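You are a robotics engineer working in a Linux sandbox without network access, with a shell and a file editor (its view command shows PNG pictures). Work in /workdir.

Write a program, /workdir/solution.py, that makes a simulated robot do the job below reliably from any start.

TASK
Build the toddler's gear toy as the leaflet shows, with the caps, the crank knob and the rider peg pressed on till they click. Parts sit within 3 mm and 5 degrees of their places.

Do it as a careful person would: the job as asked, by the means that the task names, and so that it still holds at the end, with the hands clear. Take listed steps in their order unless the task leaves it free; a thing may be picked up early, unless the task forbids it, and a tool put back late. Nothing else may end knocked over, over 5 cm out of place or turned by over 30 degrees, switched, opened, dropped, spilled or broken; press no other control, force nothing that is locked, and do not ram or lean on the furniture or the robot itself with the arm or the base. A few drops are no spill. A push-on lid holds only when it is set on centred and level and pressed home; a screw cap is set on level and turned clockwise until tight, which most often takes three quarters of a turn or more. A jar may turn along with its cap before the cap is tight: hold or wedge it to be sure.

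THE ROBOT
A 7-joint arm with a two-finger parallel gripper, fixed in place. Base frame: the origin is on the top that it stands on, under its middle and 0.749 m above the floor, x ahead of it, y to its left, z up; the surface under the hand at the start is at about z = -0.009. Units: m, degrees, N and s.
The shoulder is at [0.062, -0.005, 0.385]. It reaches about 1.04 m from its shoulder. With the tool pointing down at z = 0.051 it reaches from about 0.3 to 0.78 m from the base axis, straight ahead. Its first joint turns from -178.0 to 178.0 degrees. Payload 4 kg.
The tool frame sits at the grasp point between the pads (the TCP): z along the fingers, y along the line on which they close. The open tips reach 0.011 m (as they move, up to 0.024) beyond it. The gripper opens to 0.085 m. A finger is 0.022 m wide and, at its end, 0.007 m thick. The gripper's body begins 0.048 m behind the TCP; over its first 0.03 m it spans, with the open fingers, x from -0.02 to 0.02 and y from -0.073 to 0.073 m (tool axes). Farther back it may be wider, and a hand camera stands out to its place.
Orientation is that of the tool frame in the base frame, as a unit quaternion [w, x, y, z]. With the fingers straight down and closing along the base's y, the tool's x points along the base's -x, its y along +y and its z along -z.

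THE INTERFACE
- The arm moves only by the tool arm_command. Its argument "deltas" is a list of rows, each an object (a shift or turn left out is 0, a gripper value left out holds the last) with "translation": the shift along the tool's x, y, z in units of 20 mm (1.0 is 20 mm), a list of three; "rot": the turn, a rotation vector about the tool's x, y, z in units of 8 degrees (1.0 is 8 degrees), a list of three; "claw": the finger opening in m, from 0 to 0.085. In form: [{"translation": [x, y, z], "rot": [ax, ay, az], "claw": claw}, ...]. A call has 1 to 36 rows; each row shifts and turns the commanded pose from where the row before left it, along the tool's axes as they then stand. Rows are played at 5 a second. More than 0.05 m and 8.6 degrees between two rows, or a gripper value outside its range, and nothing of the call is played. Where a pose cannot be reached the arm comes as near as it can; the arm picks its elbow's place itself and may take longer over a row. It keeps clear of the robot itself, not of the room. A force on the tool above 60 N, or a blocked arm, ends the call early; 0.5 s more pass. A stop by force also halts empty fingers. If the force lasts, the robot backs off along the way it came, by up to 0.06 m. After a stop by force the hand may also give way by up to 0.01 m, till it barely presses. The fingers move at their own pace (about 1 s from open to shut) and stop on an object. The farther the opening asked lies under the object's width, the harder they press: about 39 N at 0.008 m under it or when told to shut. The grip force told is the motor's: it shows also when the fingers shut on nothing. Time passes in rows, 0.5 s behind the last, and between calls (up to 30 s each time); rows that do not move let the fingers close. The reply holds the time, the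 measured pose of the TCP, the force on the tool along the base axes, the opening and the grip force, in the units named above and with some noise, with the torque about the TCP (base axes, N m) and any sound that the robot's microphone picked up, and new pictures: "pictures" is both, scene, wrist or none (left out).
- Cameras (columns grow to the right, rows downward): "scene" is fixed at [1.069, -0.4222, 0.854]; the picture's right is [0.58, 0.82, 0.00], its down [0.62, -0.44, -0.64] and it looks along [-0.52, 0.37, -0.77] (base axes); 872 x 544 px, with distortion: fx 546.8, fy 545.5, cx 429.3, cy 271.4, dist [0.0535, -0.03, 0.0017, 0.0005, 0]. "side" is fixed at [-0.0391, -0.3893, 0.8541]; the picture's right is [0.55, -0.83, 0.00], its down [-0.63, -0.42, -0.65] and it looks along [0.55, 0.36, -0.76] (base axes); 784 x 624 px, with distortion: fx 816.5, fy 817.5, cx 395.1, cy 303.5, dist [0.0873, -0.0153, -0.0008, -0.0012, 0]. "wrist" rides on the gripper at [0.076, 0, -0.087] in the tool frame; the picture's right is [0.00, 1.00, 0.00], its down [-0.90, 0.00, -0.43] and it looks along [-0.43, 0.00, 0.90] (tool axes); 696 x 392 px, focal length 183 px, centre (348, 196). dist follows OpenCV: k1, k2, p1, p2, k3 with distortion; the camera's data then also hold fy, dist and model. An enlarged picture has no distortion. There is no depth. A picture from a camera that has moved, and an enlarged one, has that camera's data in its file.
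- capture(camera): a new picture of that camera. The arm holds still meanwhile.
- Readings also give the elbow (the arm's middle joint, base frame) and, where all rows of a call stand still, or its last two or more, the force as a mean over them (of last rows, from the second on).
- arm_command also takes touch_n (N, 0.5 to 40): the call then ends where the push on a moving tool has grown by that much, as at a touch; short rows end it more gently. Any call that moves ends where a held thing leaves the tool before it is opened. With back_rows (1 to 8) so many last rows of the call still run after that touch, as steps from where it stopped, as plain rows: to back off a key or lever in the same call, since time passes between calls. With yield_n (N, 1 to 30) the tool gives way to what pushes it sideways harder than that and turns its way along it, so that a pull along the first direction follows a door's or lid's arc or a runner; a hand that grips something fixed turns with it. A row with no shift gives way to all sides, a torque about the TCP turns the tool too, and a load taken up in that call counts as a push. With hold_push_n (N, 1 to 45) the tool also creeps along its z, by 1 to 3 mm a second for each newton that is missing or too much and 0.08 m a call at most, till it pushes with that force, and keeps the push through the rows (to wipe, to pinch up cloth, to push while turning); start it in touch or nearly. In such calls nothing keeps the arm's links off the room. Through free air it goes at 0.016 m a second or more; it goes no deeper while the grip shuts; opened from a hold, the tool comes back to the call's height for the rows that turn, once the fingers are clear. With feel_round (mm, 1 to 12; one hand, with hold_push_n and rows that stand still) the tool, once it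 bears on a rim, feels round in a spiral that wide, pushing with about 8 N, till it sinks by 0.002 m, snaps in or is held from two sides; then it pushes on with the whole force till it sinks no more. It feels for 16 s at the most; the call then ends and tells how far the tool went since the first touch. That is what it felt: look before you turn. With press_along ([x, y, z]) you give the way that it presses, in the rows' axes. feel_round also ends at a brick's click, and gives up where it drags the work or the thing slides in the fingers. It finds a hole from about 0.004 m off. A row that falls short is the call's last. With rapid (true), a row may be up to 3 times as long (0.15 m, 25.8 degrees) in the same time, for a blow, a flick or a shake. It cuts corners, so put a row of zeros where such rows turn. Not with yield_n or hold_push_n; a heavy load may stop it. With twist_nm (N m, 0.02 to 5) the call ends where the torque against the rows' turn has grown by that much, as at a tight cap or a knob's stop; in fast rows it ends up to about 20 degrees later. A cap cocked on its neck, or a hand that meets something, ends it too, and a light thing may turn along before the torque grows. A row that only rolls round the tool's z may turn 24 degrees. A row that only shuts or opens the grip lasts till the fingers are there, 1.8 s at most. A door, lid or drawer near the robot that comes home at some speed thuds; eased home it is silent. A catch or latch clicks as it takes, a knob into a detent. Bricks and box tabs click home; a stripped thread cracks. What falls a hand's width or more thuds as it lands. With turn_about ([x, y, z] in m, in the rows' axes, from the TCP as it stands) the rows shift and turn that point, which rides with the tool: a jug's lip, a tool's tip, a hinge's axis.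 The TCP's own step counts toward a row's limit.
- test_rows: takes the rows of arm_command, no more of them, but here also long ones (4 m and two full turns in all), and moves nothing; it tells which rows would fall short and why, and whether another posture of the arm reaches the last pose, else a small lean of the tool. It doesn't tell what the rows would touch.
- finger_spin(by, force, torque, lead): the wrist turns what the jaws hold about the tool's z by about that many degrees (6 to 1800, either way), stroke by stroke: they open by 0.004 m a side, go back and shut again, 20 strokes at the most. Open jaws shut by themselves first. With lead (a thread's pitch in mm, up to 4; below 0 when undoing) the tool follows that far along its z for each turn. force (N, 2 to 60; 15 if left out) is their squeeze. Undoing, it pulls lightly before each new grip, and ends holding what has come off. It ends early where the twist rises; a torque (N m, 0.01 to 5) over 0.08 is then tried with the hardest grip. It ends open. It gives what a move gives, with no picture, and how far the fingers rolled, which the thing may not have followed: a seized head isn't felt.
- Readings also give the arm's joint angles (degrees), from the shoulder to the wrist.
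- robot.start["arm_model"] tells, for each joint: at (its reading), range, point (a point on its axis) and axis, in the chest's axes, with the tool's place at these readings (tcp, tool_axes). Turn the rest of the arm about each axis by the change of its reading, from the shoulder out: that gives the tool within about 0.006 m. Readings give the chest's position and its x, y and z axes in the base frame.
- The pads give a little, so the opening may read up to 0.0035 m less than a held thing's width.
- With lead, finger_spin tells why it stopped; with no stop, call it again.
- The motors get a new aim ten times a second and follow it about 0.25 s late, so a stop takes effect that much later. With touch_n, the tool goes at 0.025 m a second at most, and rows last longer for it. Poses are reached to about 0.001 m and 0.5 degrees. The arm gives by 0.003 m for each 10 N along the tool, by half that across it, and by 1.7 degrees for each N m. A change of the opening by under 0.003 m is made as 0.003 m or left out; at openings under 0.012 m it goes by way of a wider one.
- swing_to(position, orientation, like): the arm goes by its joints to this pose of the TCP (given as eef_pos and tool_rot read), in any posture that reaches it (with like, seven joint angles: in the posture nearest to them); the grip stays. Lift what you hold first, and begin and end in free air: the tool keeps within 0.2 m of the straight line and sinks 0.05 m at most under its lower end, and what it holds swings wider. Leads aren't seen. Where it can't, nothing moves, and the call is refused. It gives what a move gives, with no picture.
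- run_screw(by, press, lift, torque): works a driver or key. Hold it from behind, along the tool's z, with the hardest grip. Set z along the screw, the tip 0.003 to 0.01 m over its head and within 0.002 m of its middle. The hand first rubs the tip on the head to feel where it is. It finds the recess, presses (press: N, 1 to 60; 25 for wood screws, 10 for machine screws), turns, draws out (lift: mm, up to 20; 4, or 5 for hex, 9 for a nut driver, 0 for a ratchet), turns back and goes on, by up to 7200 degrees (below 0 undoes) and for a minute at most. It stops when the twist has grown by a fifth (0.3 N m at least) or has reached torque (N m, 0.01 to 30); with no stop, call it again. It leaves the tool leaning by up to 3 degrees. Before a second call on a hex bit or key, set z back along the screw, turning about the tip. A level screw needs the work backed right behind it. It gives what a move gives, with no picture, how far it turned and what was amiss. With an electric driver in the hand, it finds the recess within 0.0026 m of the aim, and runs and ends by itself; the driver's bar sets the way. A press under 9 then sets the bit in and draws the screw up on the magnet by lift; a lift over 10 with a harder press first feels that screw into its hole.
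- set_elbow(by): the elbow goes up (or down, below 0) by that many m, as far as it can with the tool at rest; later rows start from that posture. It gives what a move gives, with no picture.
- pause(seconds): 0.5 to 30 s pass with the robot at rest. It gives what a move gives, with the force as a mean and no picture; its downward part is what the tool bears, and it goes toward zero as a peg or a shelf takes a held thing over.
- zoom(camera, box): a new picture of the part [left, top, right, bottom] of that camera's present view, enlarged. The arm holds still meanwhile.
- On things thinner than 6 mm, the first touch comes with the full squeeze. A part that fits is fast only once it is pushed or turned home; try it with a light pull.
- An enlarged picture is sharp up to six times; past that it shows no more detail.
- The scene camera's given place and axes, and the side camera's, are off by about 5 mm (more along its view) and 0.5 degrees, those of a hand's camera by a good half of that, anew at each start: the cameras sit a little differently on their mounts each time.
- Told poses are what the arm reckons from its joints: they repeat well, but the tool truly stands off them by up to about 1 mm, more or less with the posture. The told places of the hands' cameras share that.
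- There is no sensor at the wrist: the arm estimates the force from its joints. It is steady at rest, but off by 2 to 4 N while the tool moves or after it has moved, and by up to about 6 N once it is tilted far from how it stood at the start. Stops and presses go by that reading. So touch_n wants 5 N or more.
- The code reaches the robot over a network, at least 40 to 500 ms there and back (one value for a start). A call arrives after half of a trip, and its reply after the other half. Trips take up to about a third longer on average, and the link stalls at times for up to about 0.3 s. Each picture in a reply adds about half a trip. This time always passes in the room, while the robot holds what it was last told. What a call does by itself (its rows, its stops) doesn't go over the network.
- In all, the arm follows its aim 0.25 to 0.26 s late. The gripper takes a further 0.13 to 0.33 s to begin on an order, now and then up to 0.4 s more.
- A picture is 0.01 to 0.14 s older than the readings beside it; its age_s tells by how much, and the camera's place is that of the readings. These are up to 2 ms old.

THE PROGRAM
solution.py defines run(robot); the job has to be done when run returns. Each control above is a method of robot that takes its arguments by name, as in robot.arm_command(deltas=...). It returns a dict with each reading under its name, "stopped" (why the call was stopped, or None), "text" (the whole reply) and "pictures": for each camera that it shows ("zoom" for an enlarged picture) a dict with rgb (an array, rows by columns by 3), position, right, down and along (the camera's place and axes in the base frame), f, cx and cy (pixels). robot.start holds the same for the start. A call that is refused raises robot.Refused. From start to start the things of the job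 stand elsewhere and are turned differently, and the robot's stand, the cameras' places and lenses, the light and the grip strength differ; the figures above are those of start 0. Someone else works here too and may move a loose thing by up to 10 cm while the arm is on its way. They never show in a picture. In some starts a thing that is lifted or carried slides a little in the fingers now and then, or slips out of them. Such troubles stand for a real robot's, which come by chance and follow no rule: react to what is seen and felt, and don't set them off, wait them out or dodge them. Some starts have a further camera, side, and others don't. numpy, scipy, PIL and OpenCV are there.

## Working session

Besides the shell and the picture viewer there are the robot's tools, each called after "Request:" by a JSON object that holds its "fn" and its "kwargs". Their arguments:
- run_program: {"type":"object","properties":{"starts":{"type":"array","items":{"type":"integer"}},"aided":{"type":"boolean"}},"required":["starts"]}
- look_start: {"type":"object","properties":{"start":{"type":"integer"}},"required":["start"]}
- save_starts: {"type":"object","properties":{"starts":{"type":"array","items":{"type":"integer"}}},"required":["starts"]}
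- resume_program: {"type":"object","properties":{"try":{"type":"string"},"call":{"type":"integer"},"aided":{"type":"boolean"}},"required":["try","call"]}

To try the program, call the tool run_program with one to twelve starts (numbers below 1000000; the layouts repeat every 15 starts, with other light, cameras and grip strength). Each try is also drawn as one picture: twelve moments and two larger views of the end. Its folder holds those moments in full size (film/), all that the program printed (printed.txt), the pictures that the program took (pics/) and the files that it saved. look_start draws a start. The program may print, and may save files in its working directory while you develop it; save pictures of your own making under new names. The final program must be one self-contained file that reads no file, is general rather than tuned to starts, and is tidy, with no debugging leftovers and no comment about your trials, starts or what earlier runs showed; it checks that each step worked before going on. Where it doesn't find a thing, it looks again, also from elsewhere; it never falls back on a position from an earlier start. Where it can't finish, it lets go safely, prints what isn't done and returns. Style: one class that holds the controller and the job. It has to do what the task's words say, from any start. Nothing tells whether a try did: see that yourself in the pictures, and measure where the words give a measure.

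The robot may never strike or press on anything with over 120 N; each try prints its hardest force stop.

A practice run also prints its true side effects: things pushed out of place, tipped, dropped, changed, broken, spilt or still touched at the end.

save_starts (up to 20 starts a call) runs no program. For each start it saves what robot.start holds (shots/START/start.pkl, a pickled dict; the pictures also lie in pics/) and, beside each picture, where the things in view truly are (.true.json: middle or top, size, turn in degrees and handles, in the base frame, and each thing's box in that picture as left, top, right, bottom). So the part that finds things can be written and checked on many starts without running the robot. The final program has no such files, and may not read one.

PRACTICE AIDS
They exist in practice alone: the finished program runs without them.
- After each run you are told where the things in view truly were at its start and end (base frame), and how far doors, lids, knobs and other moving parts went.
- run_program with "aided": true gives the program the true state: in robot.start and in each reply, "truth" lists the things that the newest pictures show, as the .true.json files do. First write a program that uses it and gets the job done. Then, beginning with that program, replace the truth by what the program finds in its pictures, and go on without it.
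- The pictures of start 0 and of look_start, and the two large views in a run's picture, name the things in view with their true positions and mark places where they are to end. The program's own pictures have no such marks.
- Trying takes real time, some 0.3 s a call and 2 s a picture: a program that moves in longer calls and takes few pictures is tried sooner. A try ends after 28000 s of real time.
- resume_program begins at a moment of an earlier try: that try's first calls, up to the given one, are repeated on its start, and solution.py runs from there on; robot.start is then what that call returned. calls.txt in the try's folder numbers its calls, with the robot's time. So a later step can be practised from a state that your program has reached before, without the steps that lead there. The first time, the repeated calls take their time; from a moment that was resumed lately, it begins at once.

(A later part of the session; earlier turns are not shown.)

```bash
cd /workdir/dev && cat p3_arm.py
```

```text
    # ---------------------------------------------------------------- the arm's shape and postures

    @staticmethod
    def tip_reach(opening):
        """How far the fingertips reach beyond the tool's origin."""
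        return np.sqrt(57 ** 2 - (opening / 2 - 6) ** 2) - 33

    def forward(self, joints):
        """The elbow's and the wrist's places and the tool's pose for each row of joint angles."""
        pose, ends = self.shift(*self.shoulder), []
        for k, sign in enumerate((1, -1, -1)):
            pose = (pose @ self.turn(self.Z, sign * joints[:, 2 * k]) @ self.turn(self.Y, joints[:, 2 * k + 1])
                    @ self.shift(z=self.links[k]))
            ends.append(pose[:, :3, 3])
        return ends[0], ends[1], pose @ self.turn(self.Z, 180 - joints[:, 6])

    def postures(self, tools):
        """Ten postures for each tool pose, and their costs; the cost is infinite where there is none."""
        upper, fore, hand = self.links
        wrist = (tools[:, :3, 3] - hand * tools[:, :3, 2] - self.shoulder).T[..., None]
        swivel, flipped = self.grid((0, 35, -35, 70, -70), (0, 1))
        elbow = np.arccos(np.clip(((wrist ** 2).sum(0) - upper ** 2 - fore ** 2) / (2 * upper * fore), -1, 1))
        ahead, aside = (fore * np.sin(elbow) * way(np.radians(-swivel)) for way in (np.cos, np.sin))
        out = np.sqrt(np.maximum(wrist[0] ** 2 + wrist[1] ** 2 - aside ** 2, 0))
        joints = np.zeros((len(tools), len(swivel), 7))
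        joints[..., 0] = np.degrees(np.arctan2(wrist[1], wrist[0]) - np.arctan2(aside, out))
        joints[..., 1] = np.degrees(np.arctan2(out, wrist[2]) - np.arctan2(ahead, upper + fore * np.cos(elbow)))
        joints[..., 2], joints[..., 3] = swivel, np.degrees(elbow)
        straight = self.forward(joints.reshape(-1, 7))[2].reshape(len(tools), -1, 4, 4)
        rest = np.swapaxes(straight[..., :3, :3], -1, -2) @ tools[:, None, :3, :3]
        roll = self.wrapped(np.degrees(np.arctan2(rest[..., 1, 2], rest[..., 0, 2])), 180) + 180 * flipped
        rest = self.turn(self.Z, -roll)[..., :3, :3] @ rest
        joints[..., 4] = self.wrapped(-roll)
        joints[..., 5] = -np.degrees(np.arctan2(rest[..., 0, 2], rest[..., 2, 2]))
        joints[..., 6] = -np.degrees(np.arctan2(rest[..., 1, 0], rest[..., 1, 1]))
        room = np.minimum(joints - self.limits[:, 0], self.limits[:, 1] - joints) - (8, 5, 8, 2, 12, 5, 12)
        costs = abs(swivel) / 35 + np.maximum(1 - room / 8, 0).sum(-1) + np.maximum(4 - joints[..., 3] / 10, 0)
        return joints, np.where((room > 0).all(-1) & (joints[..., 3] > 14) & (out > 100), costs, np.inf)

    def stroke_postures(self, low, high):
        """The best posture at each end of straight strokes between tool poses, and its cost."""
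        (below, low_cost), (above, high_cost) = self.postures(low), self.postures(high)
        change = abs(above - below).max(-1)
        costs = np.where(change < 40, np.maximum(low_cost, high_cost) + change / 30, np.inf)
        costs += (change > 0) * np.maximum(1 - np.minimum(abs(below), abs(above))[..., 5] / 10, 0)
        costs += norm(above - self.joints, axis=-1) / 500 + self.variety * self.random.random(costs.shape)
        best = np.arange(len(low)), costs.argmin(1)
        return below[best], above[best], costs[best]

    def hand_balls(self, opening):
        """Balls, as rows of middle and radius in the tool's frame, that cover the hand."""
        inner, tip = opening / 2, self.tip_reach(opening)
        knuckle, joint = np.array([60, -64 - opening * 0.27]), np.array([inner + 25, tip - 51])
        finger = [*self.grid((-11, -4, 4, 11), (inner, inner + 7), tip - np.array([0, 7, 15, 26]), [0]).T,
                  *self.grid((-4, 4), [inner + 9], [tip - 14], [6]).T,
                  *self.grid((-5, 5), [inner + 9], (tip - 28, tip - 42), [9]).T,
                  *[(x, *place, 12) for x in (-7, 7) for place in (knuckle, joint, (knuckle + joint) / 2)],
                  (0, 20, -68, 26), (-44, 8, -96, 22), (52, 26, -150, 28)]
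        body = [(81, 0, -98, 23), (55, 0, -115, 18), (-44, 0, -115, 24), (0, 0, -115, 44)]
        return np.vstack([finger, np.multiply(finger, (1, -1, 1, 1)), body,
                          [(0, 0, z, 50) for z in (-160, -200, -240, -280)]])

    def part_balls(self, name):
        """Balls that cover a part, in its own frame."""
        radius, height = self.extent(name)
        if name in self.TEETH:
            rings = np.vstack([self.circle(radius - 5, 6, 16), self.circle(radius / 2, 6, 8), self.circle(0, 6, 1)])
            return np.c_[rings[:, :3], np.full(len(rings), 7)]
        return np.array([(0, 0, z, radius) for z in np.linspace(9, height - 9, 4)])

    def carried_balls(self):
        """Balls that cover the hand and what it holds."""
        balls = self.hand_balls(self.opening)
        if self.held is None:
            return balls
        return np.vstack([balls, self.placed(self.held.pose, self.part_balls(self.held.name))])

    def arm_balls(self, joints):
        """Balls that cover the upper arm and the forearm in each posture."""
        elbow, wrist, _ = self.forward(joints)
        points = ([self.shoulder + (elbow - self.shoulder) * share for share in np.linspace(0.15, 0.88, 6)]
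                  + [elbow + (wrist - elbow) * share for share in np.linspace(0, 1, 7)])
        return np.concatenate([np.stack(points, 1), np.full((len(joints), len(points), 1), 62)], -1)

    def placed(self, poses, balls):
        """Like moved, for balls."""
        points = self.moved(poses, balls[..., :3])
        return np.concatenate([points, np.broadcast_to(balls[..., 3:], points.shape[:-1] + (1,))], -1)

    def obstacles(self, without=None):
        """All that the arm has to keep off, but for the table, as (pose, half sizes, round)."""
        solids = [(self.shift(*middle), np.add(half, 3), is_round) for middle, half, is_round in self.PLINTH]
        solids += [(self.camera_pose(self.lenses[name]), np.full(3, 40), False) for name in self.fixed_cameras]
        if self.leaflet is not None:
            foot, top = self.LEAFLET[:2, 1:]
            slant = self.turn(self.X, np.degrees(np.arctan2(*(top - foot)[::-1])))
            solids += [(self.leaflet @ self.shift(0, *(foot + top) / 2) @ slant, np.array([222, 158, 9]), False),
                       (self.leaflet @ self.shift(0, 60, 125), np.array([222, 50, 125]), False),
                       (self.leaflet @ self.shift(0, 390, 0), np.array([1500, 300, 1500]), False)]
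        if self.board is not None:
            solids.append((self.board @ self.shift(z=-11), np.array([*self.BOARD_HALF, 10]) + 1.5, False))
            solids += [(self.board @ self.shift(*peg, 17.5), np.array([7, 7, 18.5]), True)
                       for peg in self.PEGS.values()]
        for (name, _), pose in self.fitted.items():
            solids += self.solids(name, self.board @ pose, 0.5)
        for part in self.loose:
            if part is not without and (part.views or not self.on_board(part.pose[:3, 3])):
                solids += self.solids(part.name, part.pose, 3)
        return solids

    @staticmethod
    def clearance(balls, solids):
        """For each set of balls, its distance from the solids, up to 60 mm."""
        flat = balls.reshape(-1, 4)
        least = np.full(len(flat), 60.0)
        for pose, half, is_round in solids:
            offsets = flat[:, :3] - pose[:3, 3]
            near = np.einsum("ij,ij->i", offsets, offsets) < (norm(half) + flat[:, 3] + 60) ** 2
            local = abs(offsets[near] @ pose[:3, :3])
            beyond = np.c_[np.hypot(local[:, 0], local[:, 1]), local[:, 2]] - half[1:] if is_round else local - half
            distance = norm(np.maximum(beyond, 0), axis=1) + np.minimum(beyond.max(1), 0)
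            least[near] = np.minimum(least[near], distance - flat[near, 3])
        return least.reshape(balls.shape[:-1]).min(-1)

    def room_for(self, joints, tools, balls, solids):
        """The distances of arm and hand from the solids, and from the table, in each posture."""
        hand = self.placed(tools, balls)
        column = (self.shift(*self.shoulder[:2], 270), np.array([55, 55, 175]), True)
        room = np.minimum(self.clearance(hand, solids + [column]), self.clearance(self.arm_balls(joints), solids))
        return room, (hand[..., 2] - hand[..., 3]).min(-1) - self.table

    # ---------------------------------------------------------------- moving

    def take_readings(self, reply):
        self.tool = self.shift(*1000 * np.array(reply["eef_pos"]))
        self.tool[:3, :3] = Rotation.from_quat(np.roll(reply["tool_rot"], -1)).as_matrix()
        self.joints = np.array(reply["joint angles"], float)
        self.opening = 1000 * reply["opening"]
        self.force = np.array(reply.get("mean force", reply["wrist_force"]))
        self.listen(reply)

    def listen(self, reply):
        """Notes a push fit's click; a pop undoes it, or else puts all earlier clicks in doubt."""
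        for sound in re.findall("snap|click|pop", str(reply.get("heard", ""))):
            if sound != "pop":
                self.clicked.add(self.step)
            else:
                self.clicked -= {self.step} & self.clicked or self.clicked
        return reply

    def command(self, control, **arguments):
        """Calls one of the robot's moving controls, and checks that what is held is still there."""
        reply = getattr(self.robot, control)(**arguments)
        self.take_readings(reply)
        if self.held is not None and self.opening < self.held.width - 7.5:
            name, self.held, self.lost_at = self.held.name, None, np.r_[self.tool[:2, 3], self.table]
            raise RuntimeError(f"the {self.label(name)} slipped out of the fingers")
        return reply

    def glide(self, goal, step=10.0, settle=2, **options):
        """Moves the tool straight to a pose, in rows of the given length, then stands for settle rows."""
        way = inv(self.tool) @ goal
        turning = Rotation.from_matrix(way[:3, :3]).as_rotvec(degrees=True)
        count = int(np.clip(np.ceil(max(norm(way[:3, 3]) / step, norm(turning) / 5)), 1, 36 - settle))
        rows = [{"translation": (Rotation.from_rotvec(-turning * k / count, degrees=True).apply(way[:3, 3])
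                                 / count / 20).tolist(), "rot": (turning / count / 8).tolist()} for k in range(count)]
        return self.command("arm_command", deltas=rows + [{}] * settle, **options)

    def grip(self, opening):
        self.command("arm_command", deltas=[{"claw": float(opening) / 1000}, {}, {}])

    def route(self, goal):
        """Postures by which the arm and what it holds get to a posture without touching anything."""
        balls, solids = self.carried_balls(), self.obstacles()

        def room(joints):
            return np.minimum(*self.room_for(joints, self.forward(joints)[2], balls, solids))

        ends = np.array([self.joints, goal])
        end_room, end_places = room(ends), self.forward(ends)[2][:, :3, 3]

        def is_clear(start, end):
            joints = np.linspace(start, end, int((abs(end - start) / (2, 2, 3, 2, 5, 4, 8)).max()) + 2)
            gone = norm(self.forward(joints)[2][:, None, :3, 3] - end_places, axis=2)
            return (room(joints) >= np.minimum((end_room - 3 + gone / 8).min(1), 25)).all()

        raised = np.array([0, -1, 0, 0, 0, 0.7, 0])
        tries = [[]] + [vias for lift in (5, 10, 16, 24, 35, 50) for vias in
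                        ([ends.mean(0) + lift * raised], [ends[0] + lift * raised], [goal + lift * raised],
                         list(ends + lift * raised))]
        tries += [list(ends + size * (raised + self.random.normal(size=(2, 7)) * 0.7))
                  for size in np.linspace(5, 45, 200)]
        for vias in tries:
            path = [self.joints, *(np.clip(via, self.limits[:, 0] + 6, self.limits[:, 1] - 6) for via in vias), goal]
            if all(is_clear(start, end) for start, end in zip(path, path[1:])):
                return path
        raise RuntimeError("there is no free way for the arm")

    def swing(self, joints, tool=None, halvings=4):
        """Swings to a posture, or to a tool pose in it; in shorter hops where the robot finds no way."""
        pose = self.forward(joints[None])[2][0] if tool is None else tool
        try:
            reply = self.command("swing_to", position=(pose[:3, 3] / 1000).tolist(), like=joints.tolist(),
                                 orientation=np.roll(Rotation.from_matrix(pose[:3, :3]).as_quat(), 1).tolist())
        except self.robot.Refused:
            if halvings:
                self.swing((self.joints + joints) / 2, None, halvings - 1)
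                self.swing(joints, tool, halvings - 1)
                return
            reply = self.glide(pose)
        if reply["stopped"]:
            raise RuntimeError(f"the arm was stopped on its way: {reply['stopped']}")

    def travel(self, tool, joints):
        """Brings the arm by a free way to a tool pose in the given posture."""
        path = self.route(joints)
        for start, end in zip(path, path[1:]):
            hops = int((abs(end - start) / (50, 50, 50, 50, 70, 60, 400)).max()) + 1
            for stop in np.linspace(start, end, hops + 1)[1:-1]:
                self.swing(stop)
            self.swing(end, tool if end is joints else None)
        self.command("pause", seconds=0.5)

    def bear_down(self, idle, depth):
        """Moves the tool a little down or up, giving way to what pushes it sideways."""
        shift = np.r_[self.GIVE * (self.force - idle)[:2], -depth] @ self.tool[:3, :3]
        self.command("arm_command", deltas=[{"translation": (shift / 20).tolist()}, {}, {}])

    def press(self, idle, most, depth):
        """Presses down, harder step by step, till a click, a force or a depth, and then eases off.

        idle is what the force read in free air. Gives the hardest push that was reached.
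        """
        lowest = self.tool[2, 3] - depth
        for _ in range(30):
            if self.step in self.clicked or (self.force - idle)[2] > most or self.tool[2, 3] <= lowest:
                break
            self.bear_down(idle, 2.0)
        hardest = (self.force - idle)[2]
        for _ in range(15):
            push = (self.force - idle)[2]
            if push < 3:
                break
            self.bear_down(idle, -min(self.GIVE * (push - 1), 6.0))
        return hardest
```

```bash
cd /workdir/dev && sed -n 1,450p p4_job.py
```

```text
    # ---------------------------------------------------------------- looking round

    def label(self, name):
        return f"{name} gear" if name in self.TEETH else name

    def look_at(self, point, distance=110.0, ahead=35.0, attitude=None):
        """Brings the hand camera to where it sees a point, as nearly in the given attitude as it can."""
        yaws, tilts, distances = self.grid(np.arange(0, 360, 15), np.arange(-60, 61, 10), (distance, distance + 50))
        tools = self.shift(*point) @ self.downward(yaws, tilts) @ self.shift(-ahead, 0, -distances)
        joints, _, costs = self.stroke_postures(tools, tools)
        sight = (tools @ self.camera_in_hand)[:, :3, 3] - point
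        if attitude is None:
            costs += np.degrees(np.arccos(sight[:, 2] / norm(sight, axis=1))) / 20 + abs(joints[:, 6]) / 150
        else:
            costs += np.degrees(Rotation.from_matrix(tools[:, :3, :3] @ attitude[:3, :3].T).magnitude()) / 12
        rays = np.r_[point, 0] + np.c_[sight, np.zeros(len(sight))][:, None] * np.linspace(0.3, 1, 12)[:, None]
        solids = self.obstacles()
        room = np.minimum(*self.room_for(joints, tools, self.carried_balls(), solids))
        costs += (distances - distance) / 50 - np.minimum(room, 35) / 10
        costs -= np.minimum(self.clearance(rays, solids), 25) / 4
        costs[room < 15] = np.inf
        if not np.isfinite(costs).any():
            raise RuntimeError("the hand can't get to a place to look from")
        self.travel(tools[costs.argmin()], joints[costs.argmin()])

    def park(self, aside=0.0):
        """Raises the arm high over the table."""
        bearing, roll = np.clip(self.joints[0] + aside, -60, 60), np.clip(self.joints[6], -160, 160)
        joints = np.array([bearing, 8, 0, 92, 0, 80, roll])
        self.travel(self.forward(joints[None])[2][0], joints)

    def survey(self):
        """Finds the board and the leaflet roughly, in the fixed cameras' pictures."""
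        for aside in (0, -25, 50, -25):
            views = [self.capture(camera) for camera in self.fixed_cameras]
            for view in views:
                self.balance(view, self.on_level(view, view.centre, self.table))
            boards = [(view, board) for view in views for board in [self.spot_board(view)] if board is not None]
            if boards:
                view, self.board = boards[0]
                self.leaflet = self.spot_leaflet([view])
                return views
            self.park(aside)
        raise RuntimeError("the board is nowhere to be seen")

    def get_ready(self):
        """Measures the board, and by it the table's height and how the cameras sit."""
        self.mounts = {camera: np.eye(4) for camera in self.lenses}
        fixed_views, views = self.survey(), []
        bearing = np.degrees(np.arctan2(*(self.board[:2, 3] - self.shoulder[:2])[::-1]))
        side = np.sign(self.joints[6]) or 1
        for yaw, tilt in ((130, 0), (70, 35), (0, -10), (-80, 30)):
            self.look_at(self.board[:3, 3], 130, 50, self.downward(bearing + side * yaw, tilt))
            if not views:
                wide = self.capture("wrist")
                self.balance(wide, self.board[:3, 3] - (0, 0, self.BOARD_HEIGHT))
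                board = self.spot_board(wide)
                if board is None:
                    raise RuntimeError("the hand camera doesn't show the board")
                self.board = board
            views.append(self.zoom(self.board[:3, 3], 125))
            board, support = self.refine("board", self.board, views, (6, 6, 6, 0.05, 0.05, 2), 6,
                                         calibrate=len(views) > 1)
            if support < 0.8:
                raise RuntimeError("the board isn't where it was seen")
            self.board, self.table = board, board[2, 3] - self.BOARD_HEIGHT
        for view in fixed_views:
            seen = self.spot_board(view)
            if seen is not None and norm(self.board[:3, 3] - seen[:3, 3]) < 45:
                view.pose = self.shift(*self.board[:3, 3] - seen[:3, 3]) @ view.pose
                self.mounts[view.camera] = inv(view.told) @ view.pose
        self.leaflet = self.spot_leaflet(fixed_views)
        self.notice(fixed_views)
        corners = self.moved(self.board, self.grid(*[(-half, half) for half in self.BOARD_HALF], [0]).T)
        self.table_points = [np.zeros(3), *corners, *self.moved(self.leaflet, self.LEAFLET)]
        self.table_points += [part.pose[:3, 3] for name in self.COLOURS for part in self.candidates(name)[:1]]

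    def candidates(self, name):
        """The loose things that seem to be parts of a kind, likeliest first."""
        return sorted((part for part in self.loose if part.name == name), key=lambda part: -part.overlap)

    def leave(self, name, pose):
        """Enters a part as lying loose at a pose."""
        self.loose.append(Record(name=name, pose=pose, overlap=1.5, views=[], guesses=[pose]))
        return self.loose[-1]

    def forget(self, part):
        self.loose = [other for other in self.loose if other is not part]

    def notice(self, views):
        """Brings the list of loose parts up to date with what the views show."""
        names = {name for name, colour in self.STEPS if (name, colour) not in self.fitted}
        seen = [part for view in views for name in sorted(names)
                for part in self.spot(name, self.without_lookalikes(view, name))]

        def among(part, others, within):
            return any(other.name == part.name and within > norm(
                self.middle(part.name, part.pose) - self.middle(other.name, other.pose)) for other in others)

        def in_plain_sight(part):
            points = self.middle(part.name, part.pose) + self.circle(self.reach_of(part.name), 0, 12)[:, :3]
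            return any(self.shows(view, points).all() and self.is_near(view, points[0]) for view in views)

        parts = []
        for part in sorted(seen, key=lambda part: -part.overlap):
            if not among(part, parts, 22) and not among(part, self.ruled_out, 15):
                parts.append(part)
        self.loose = parts + [part for part in self.loose if not among(part, parts, 30) and not in_plain_sight(part)]

    def glance(self):
        """Looks for the loose parts with the fixed cameras."""
        self.notice([self.capture(camera) for camera in self.fixed_cameras])

    def close_up(self, part, margin):
        """An enlarged picture of a loose part and a margin round it."""
        view = self.zoom(self.middle(part.name, part.pose), self.reach_of(part.name) + margin)
        return self.without_lookalikes(view, part.name)

    def measure(self, part):
        """Measures a loose part in an enlarged picture; tells whether it is what it seemed to be."""
        name, middle = part.name, self.middle(part.name, part.pose)
        view = self.close_up(part, 22)
        near = [other for other in self.spot(name, view) if norm((self.middle(name, other.pose) - middle)[:2]) < 30]
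        fits = [self.refine(name, guess, [view], (3, 3, 0.2, 0.1, 0.1, 8)) for guess in (near + [part])[0].guesses]
        pose, support = max(fits, key=lambda fit: fit[1])
        part.views, part.tilted = [view], support < 0.75 or self.on_board(middle)
        if part.tilted:
            guesses = [part.pose] + [pose for pose, _ in fits]
            if near:
                guesses += [pose for _, pose in self.match(name, near[0].blob, view, self.tumbled(name)[:, None])[:8]]
            axes = self.sight_axes(view, middle)
            fits = [self.locate(name, guess, view, (3, 3, 10, 5, 5, 8), (2, 2, 14, 7, 7, 6), axes) for guess in guesses]
            best = max(fits, key=lambda fit: fit[1])
            part.tilted = best[1] > support + 0.05
            pose, support = best if part.tilted else (pose, support)
        pose = self.turned_to_pin(name, pose, view)
        if support < 0.62 or pose is None or not self.has_colour(name, pose, view):
            return False
        part.pose = pose
        if part.tilted:
            self.look_at(self.middle(name, pose), attitude=self.downward(self.yaw_of(self.tool), -20))
        return not part.tilted or self.measure_again(part)

    def measure_again(self, part):
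        """Measures a loose part more closely with a new picture; tells whether it is still there."""
        view, middle = self.close_up(part, 8), self.middle(part.name, part.pose)
        if part.tilted:
            axes, spread = self.sight_axes(part.views[0], middle), (2, 2, 4, 4, 4, 2)
            pose, support = self.locate(part.name, part.pose, view, spread, (2, 2, 6, 6, 6, 3), axes)
        else:
            axes, spread = None, (2, 2, 1, 0.1, 0.1, 2)
            pose, support = self.locate(part.name, part.pose, view, (2, 2, 0.2, 0.1, 0.1, 2), (2, 2, 1, 0.1, 0.1, 3))
        strayed = norm(self.middle(part.name, pose) - middle)
        if support < (0.45 if strayed < 1.5 else 0.6) or strayed > (12 if part.tilted else 5):
            return False
        part.views.append(view)
        part.pose = self.refine(part.name, pose, part.views[-2:], spread, 1.0, axes)[0]
        return True

    def lookouts(self):
        """Looks over the table from one place after another."""
        yield
        self.glance()
        yield
        self.park()
        self.glance()
        yield
        places = self.grid((200, 480, 760), (0, -280, 280), [self.table]).T
        for place in [self.board[:3, 3], *places]:
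            try:
                self.look_at(place, 200)
            except RuntimeError:
                continue
            self.notice([self.capture("wrist")])
            yield

    def find(self, name):
        """A loose part of a kind, measured from close by."""
        self.ruled_out = []
        for _ in self.lookouts():
            for _ in range(6):
                if not self.candidates(name):
                    break
                part = min(self.candidates(name),
                           key=lambda part: norm(part.pose[:3, 3] - self.tool[:3, 3]) / 2000 - part.overlap)
                place = self.middle(name, part.pose)
                try:
                    self.look_at(place)
                except RuntimeError:
                    self.forget(part)
                    continue
                self.notice([self.capture("wrist")])
                near = [other for other in self.candidates(name) if norm(self.middle(name, other.pose) - place) < 45]
                part = (near + [part])[0]
                self.forget(part)
                if self.measure(part):
                    self.loose = [other for other in self.loose if other.name != name or name == "cap"] + [part]
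                    self.table_points.append(part.pose[:3, 3])
                    return part
                self.ruled_out.append(part)
        raise RuntimeError(f"the {self.label(name)} is nowhere to be seen")

    # ---------------------------------------------------------------- planning grips

    def seat(self, name, colour):
        """Where a part belongs, in the base frame."""
        peg = self.board @ self.shift(*self.PEGS[colour])
        if name == "cap":
            return peg @ self.shift(z=self.CAP_SEAT)
        if name not in self.TEETH:
            return self.board @ self.fitted[colour, colour] @ self.shift(self.PIN_RADIUS[colour], 0, self.GEAR_FACE)
        yaw, train = self.PIN_BEARING.get(name, 0.0), list(self.TEETH)
        if name != train[0]:
            driver = train[train.index(name) - 1]
            bearing = np.degrees(np.arctan2(*np.subtract(self.PEGS[name], self.PEGS[driver])[::-1]))
            phase = (bearing - self.yaw_of(self.fitted[driver, driver])) * self.TEETH[driver] / 360
            pitch = 360 / self.TEETH[name]
            yaw += self.wrapped(bearing + 180 - (0.5 - phase) * pitch - yaw, pitch)
        return peg @ self.turn(self.Z, yaw)

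    def spins(self, name):
        """The turns about its axis that leave a part looking the same."""
        count = 1 if name in self.PIN_RADIUS else self.TEETH.get(name, 24)
        return self.turn(self.Z, np.arange(count) * 360 / count)

    def pad_places(self, part):
        """Where the pads can lie on a part: on its round band, or across three teeth of a toppled gear.

        Gives the pads' poses, points along the line that they would squeeze, a cost for each and the width.
        """
        name, (radius, low, high), lean = part.name, self.band(part.name), self.lean_of(part.pose)
        by_teeth = name in self.TEETH and lean > self.TOPPLED
        yaws, tilts = self.grid(np.arange(0, 360, 360 / self.TEETH[name] if by_teeth else 11.25),
                                np.arange(0 if by_teeth else -180, 180, 7.5))
        corner = self.PAD_HALF * (abs(np.cos(np.radians(tilts))) + abs(np.sin(np.radians(tilts))))
        width, line, costs = 2 * radius, 0.0, np.zeros(len(yaws))
        if by_teeth:
            width, line, low, high, tilts = self.THREE_TEETH, self.gear_outline(name)[9, 0], 0, low, -tilts
            pads = self.shift(line - 9 + corner, 0, high / 2)
        elif name in self.TEETH:
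            pads, costs = self.shift(z=low + 3 + corner), abs(self.wrapped(yaws - 22.5, 45)) / 8
        else:
            yaws += self.uphill(part.pose)
            off_table = -np.sign(tilts) * np.maximum(corner + 3 - radius, 0) * (lean > 60)
            pads = self.shift(off_table, 0, np.maximum((low + high) / 2, (corner + 3) * (lean < 110)))
        frames = part.pose @ self.turn(self.Z, yaws)
        squeezed = self.moved(frames, [(line, 0, z + 0.5) for z in range(low, high)])
        return frames @ pads @ self.downward(0, tilts), squeezed, costs, width

    def grips(self, part, ease, skew=0.0):
        """The ways of gripping a loose part, cheapest first; skew turns the jaws off square."""
        pads, squeezed, costs, width = self.pad_places(part)
        aside, back, room, shallow = ease
        opening = width + (room if width != self.THREE_TEETH else 8) + 0.7 * abs(skew)
        pads[:, :3, :3] = self.turn(self.Z, skew)[:3, :3] @ pads[:, :3, :3]
        pads = pads @ self.shift(aside, 0, -back)
        lowest = pads[:, 2, 3] - abs(pads[:, 2, :3]) @ (self.PAD_HALF, opening / 2 + 7, self.PAD_HALF)
        floor = self.table + self.BOARD_HEIGHT * self.on_board(part.pose[:3, 3])
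        pads[:, 2, 3] += np.maximum(floor + (self.GEAR_FACE + 1.7 if shallow else 3) - lowest, 0)
        squeezed = self.moved(inv(pads), squeezed + (0, 0, 6 * shallow))
        gripped = ((abs(squeezed[..., 0]) < self.PAD_HALF) & (squeezed[..., 2] < self.PAD_HALF)).sum(1)
        slant, roll = 180 - self.lean_of(pads), np.degrees(np.arcsin(abs(pads[:, 2, 1]).clip(0, 1)))
        costs = costs + slant / 25 + roll / 5 + np.maximum(8 - gripped, 0) / 4
        usable = (slant < self.MOST_SLANT) & (gripped >= 4) & (roll < 35)
        if not usable.any():
            return []
        tools = pads[usable] @ self.shift(z=self.PAD_HALF - self.tip_reach(width))
        solids = self.obstacles(without=part)
        own = self.solids(part.name, part.pose, 0) if width != self.THREE_TEETH else []
        checks = (opening, solids + own), (width, solids + own[2:])
        joints, strokes = self.stroke_costs(tools, self.PICK_HOVER, checks)
        tools, costs = self.shift(z=-2.0 * shallow) @ tools, costs[usable] + strokes
        return [Record(tool=tools[k], joints=joints[k], cost=costs[k], opening=opening, width=width)
                for k in np.argsort(costs) if np.isfinite(costs[k])]

    def stroke_costs(self, tools, hover, checks):
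        """The upper postures and the costs of coming straight down to tool poses.

        checks holds pairs of an opening and the solids that the hand has to miss with it.
        """
        below, above, costs = self.stroke_postures(tools, self.shift(z=hover) @ tools)
        least = 1.5 if self.held is None else -0.5
        for opening, solids in checks:
            for share in (0, 0.35, 1):
                open_to = np.isfinite(costs)
                if open_to.any():
                    joints, raised = below + share * (above - below), self.shift(z=share * hover) @ tools
                    room, height = self.room_for(joints[open_to], raised[open_to], self.hand_balls(opening), solids)
                    tightness = np.clip(1 - room / 8, 0, 1) / 2
                    costs[open_to] += np.where(np.minimum(room + 0.5, height) > least, tightness, np.inf)
        return above, costs

    def placing(self, in_hand, width, goals, without=None):
        """The cheapest of the goal poses for a part that sits in the hand in a given way, or None."""
        goals = goals[180 - self.lean_of(goals @ inv(in_hand)) < self.MOST_SLANT + 6 * (self.held is not None)]
        if not len(goals):
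            return None
        tools, solids = goals @ inv(in_hand), self.obstacles(without)
        joints, costs = self.stroke_costs(tools, self.SEAT_HOVER, ((width + self.RELEASE, solids), (width, solids)))
        costs += (180 - self.lean_of(tools)) / 25 + 10 * abs(tools[:, 2, 1])
        best = costs.argmin()
        return Record(goal=goals[best], joints=joints[best], cost=costs[best]) if np.isfinite(costs[best]) else None

    def plan(self, part, grips, goals):
        """The cheapest grip by which a part can be brought to one of the goal poses, or None."""
        grips = [grip for grip in grips
                 if 180 - self.lean_of(goals @ (inv(part.pose) @ grip.tool)).max() < self.MOST_SLANT]
        best, least = None, np.inf
        for count, grip in enumerate(grips[:150]):
            if grip.cost > least or best is not None and count > 40:
                break
            placing = self.placing(inv(grip.tool) @ part.pose, grip.width, goals, part)
            if placing is not None and grip.cost + placing.cost < least:
                best, least = grip, grip.cost + placing.cost
        return best

    def free_spots(self, name, near, without=None):
        """A few places on the table, in easy reach, with room for a part and the hand."""
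        places = self.grid(np.arange(100, 760, 20), np.arange(-600, 601, 20), [self.table]).T
        hull = cv2.convexHull(np.array(self.table_points, np.float32)[:, :2].copy())
        inside = np.array([cv2.pointPolygonTest(hull, (x, y), True) for x, y, _ in places])
        balls = np.c_[places + (0, 0, 8), np.full(len(places), self.reach_of(name))]
        room = self.clearance(balls[:, None], self.obstacles(without))
        span = norm(places[:, :2] - self.shoulder[:2], axis=1)
        costs = (norm(places[:, :2] - near[:2], axis=1) / 300 + np.maximum(abs(span - 450) - 120, 0) / 30
                 - room / 15 + np.maximum(self.extent(name)[0] - inside, 0) / 15)
        costs[(room < 12) | (inside < 0)] = np.inf
        spots = []
        while len(spots) < 4 and np.isfinite(costs).any():
            spots.append(places[costs.argmin()])
            costs[norm(places - spots[-1], axis=1) < 70] = np.inf
        if not spots:
            raise RuntimeError(f"there is no free place to put the {self.label(name)} down")
        return self.shift(*np.transpose(spots))

    def table_goals(self, name, pose, rests, without=None):
        """Poses at free places near a pose, in which a part rests in one of the given ways.

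        A part that lies down is turned so that the hand can take it again from its head's side.
        """
        spots = self.free_spots(name, pose[:3, 3], without)[:, None] @ self.turn(self.Z, np.arange(0, 360, 30))
        goals = (spots[:, :, None] @ rests).reshape(-1, 4, 4)
        if abs(self.lean_of(rests[0]) - 90) > 15:
            return goals
        footward, handy = np.degrees(np.arctan2(-goals[:, 1, 2], -goals[:, 0, 2])), 0
        for yaws, tilt in ((footward, 45), (footward + 180, -35)):
            tools = self.shift(*goals[:, :3, 3].T) @ self.downward(yaws, tilt) @ self.shift(z=-30)
            handy += np.isfinite(self.stroke_costs(tools, self.PICK_HOVER, [(40, self.obstacles(without))])[1])
        return goals[handy == handy.max()]

    def regrips(self, part, ease, grips):
        """Ways to put a part down so that it lies better, as pairs of grips and resting poses."""
        name = part.name
        yield grips, np.eye(4)[None]
        if name in self.TEETH:
            for lean in (30, 45, 60, 68):
                yield grips, self.on_edge(name, lean)
        else:
            if name == "cap" and self.lean_of(part.pose) > 150 and self.on_board(part.pose[:3, 3]):
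                yield grips, self.rests(name)[1]
            if abs(self.lean_of(part.pose) - 90) > 20:
                yield grips, self.lying(name, 0) @ self.turn(self.Z, -self.uphill(part.pose)) @ self.spins(name)[::3]
            for skew in (0, 15, -15, 30, -30, 45, -45):
                yield self.grips(part, ease, skew), self.lying(name, [0]) @ self.turn(self.Z, -self.uphill(part.pose))

    def choose(self, part, colour, most_slant):
        """A grip for a part, if any, and how to rest it on the table first, unless it can go straight on."""
        for ease in self.EASES:
            grips = self.grips(part, ease)
            square = [grip for grip in grips if 180 - self.lean_of(inv(part.pose) @ grip.tool) < most_slant
                      and grip.width != self.THREE_TEETH]
            grip = self.plan(part, square, self.seat(part.name, colour) @ self.spins(part.name))
            if grip is not None:
                return grip, None
            for options, rests in self.regrips(part, ease, grips):
                grip = self.plan(part, options, self.table_goals(part.name, part.pose, rests, part))
                if grip is not None:
                    return grip, rests
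        return None, None

    # ---------------------------------------------------------------- handling parts

    def shove(self, part):
        """Pushes a part that can't be gripped toward more room, with the shut fingertips."""
        bearings, yaws, tilts = self.grid(np.arange(0, 360, 10), (0, 90, 180, 270), (0, 20, -20, 40, -40))
        ways = self.shift(*self.middle(part.name, part.pose)) @ self.turn(self.Z, bearings)
        balls, solids = self.placed(inv(ways) @ part.pose, self.part_balls(part.name)), self.obstacles(part)
        behind = (balls[..., 0] - balls[..., 3]).min(1) - self.PAD_HALF
        hand = (self.shift(behind, 0, self.PAD_HALF * abs(np.sin(np.radians(tilts))) - 3)
                @ self.downward(yaws, tilts) @ self.shift(z=-self.tip_reach(0)))
        starts = ways @ self.shift(-4) @ hand
        joints, costs = self.stroke_costs(starts, self.PICK_HOVER, [(0, solids)])
        for along in (10, 20):
            costs += self.stroke_costs(ways @ self.shift(along) @ hand, self.PICK_HOVER, [(0, solids)])[1]
            costs -= self.clearance(self.placed(ways @ self.shift(along, 0, 5), balls), solids)
        best = np.argmin(costs + abs(tilts) / 20)
        if not np.isfinite(costs[best]):
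            raise RuntimeError(f"the hand can't get at the {self.label(part.name)}")
        self.grip(0)
        self.travel(self.shift(z=self.PICK_HOVER) @ starts[best], joints[best])
        if not self.glide(starts[best], 5, touch_n=8)["stopped"]:
            self.glide(ways[best] @ self.shift(20) @ hand[best], 3, touch_n=7)
        self.glide(self.shift(z=self.PICK_HOVER) @ self.tool, 10)

    def pick(self, part, grip):
        """Grips a loose part and lifts it, checking on the way that it hasn't been moved."""
        name, in_hand = part.name, inv(grip.tool) @ part.pose
        self.grip(grip.opening)
        self.travel(self.shift(z=self.PICK_HOVER) @ grip.tool, grip.joints)
        if not self.measure_again(part):
            raise RuntimeError(f"the {self.label(name)} isn't where it was seen")
        if self.glide(part.pose @ inv(in_hand), 5, touch_n=8)["stopped"]:
            raise RuntimeError(f"the fingers met something on their way to the {self.label(name)}")
        if not self.measure_again(part):
            raise RuntimeError(f"the {self.label(name)} isn't between the fingers")
        self.grip(0)
        if name in self.TEETH:
            self.square_up(part, grip.opening)
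        if abs(self.opening - grip.width) > 4:
            self.grip(grip.opening)
            raise RuntimeError(f"the fingers didn't get the {self.label(name)}")
        self.forget(part)
        in_hand = inv(self.tool) @ part.pose
        centred = self.shift(y=-self.moved(in_hand, [(0, 0, np.mean(self.band(name)[1:]))])[0, 1]) @ in_hand
        self.held = Record(name=name, pose=centred, width=grip.width, taken_by=self.tool, mishaps=0)
        self.glide(self.shift(z=self.PICK_HOVER) @ self.tool, 10)

    def square_up(self, part, opening):
        """Grips a gear anew till the pads lie on two of its hub's eight flats, where it can't twist."""
        flats, misfit, turned, grip = np.arange(-22, 23), 0.0, 0, inv(part.pose) @ self.tool
        for _ in range(3):
            if not self.HUB_FLATS + 0.4 < self.opening < self.HUB_CORNERS + 1:
                return
            widths = self.HUB_CORNERS * np.cos(np.radians(22.5 - abs(self.wrapped(flats - turned, 45))))
            misfit = misfit + (widths - self.opening) ** 2
            turned = flats[misfit.argmin()]
            tool = part.pose @ self.turn(self.Z, turned) @ grip
            if np.isinf(self.stroke_costs(tool[None], self.PICK_HOVER, [(opening, self.obstacles(part))])[1][0]):
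                return
            self.grip(opening)
            self.glide(tool)
            self.grip(0)

    def measure_held(self):
        """Measures how the part sits in the fingers; gives how far it has slid in them."""
        name, expected = self.held.name, self.tool @ self.held.pose
        view = self.zoom(self.middle(name, expected), self.reach_of(name) + 8)
        play = (4, 0.5, 4, 3, 10, 8) if name in self.TEETH else (4, 0.5, 4, 1.5, 10, 1.5)
        pose, support = self.locate(name, expected, view, (0.4, 0.5, 0.15, 0.5, 1, 1), play, self.tool)
        ends = [(0, 0, 0), (0, 0, max(self.extent(name)))]
```

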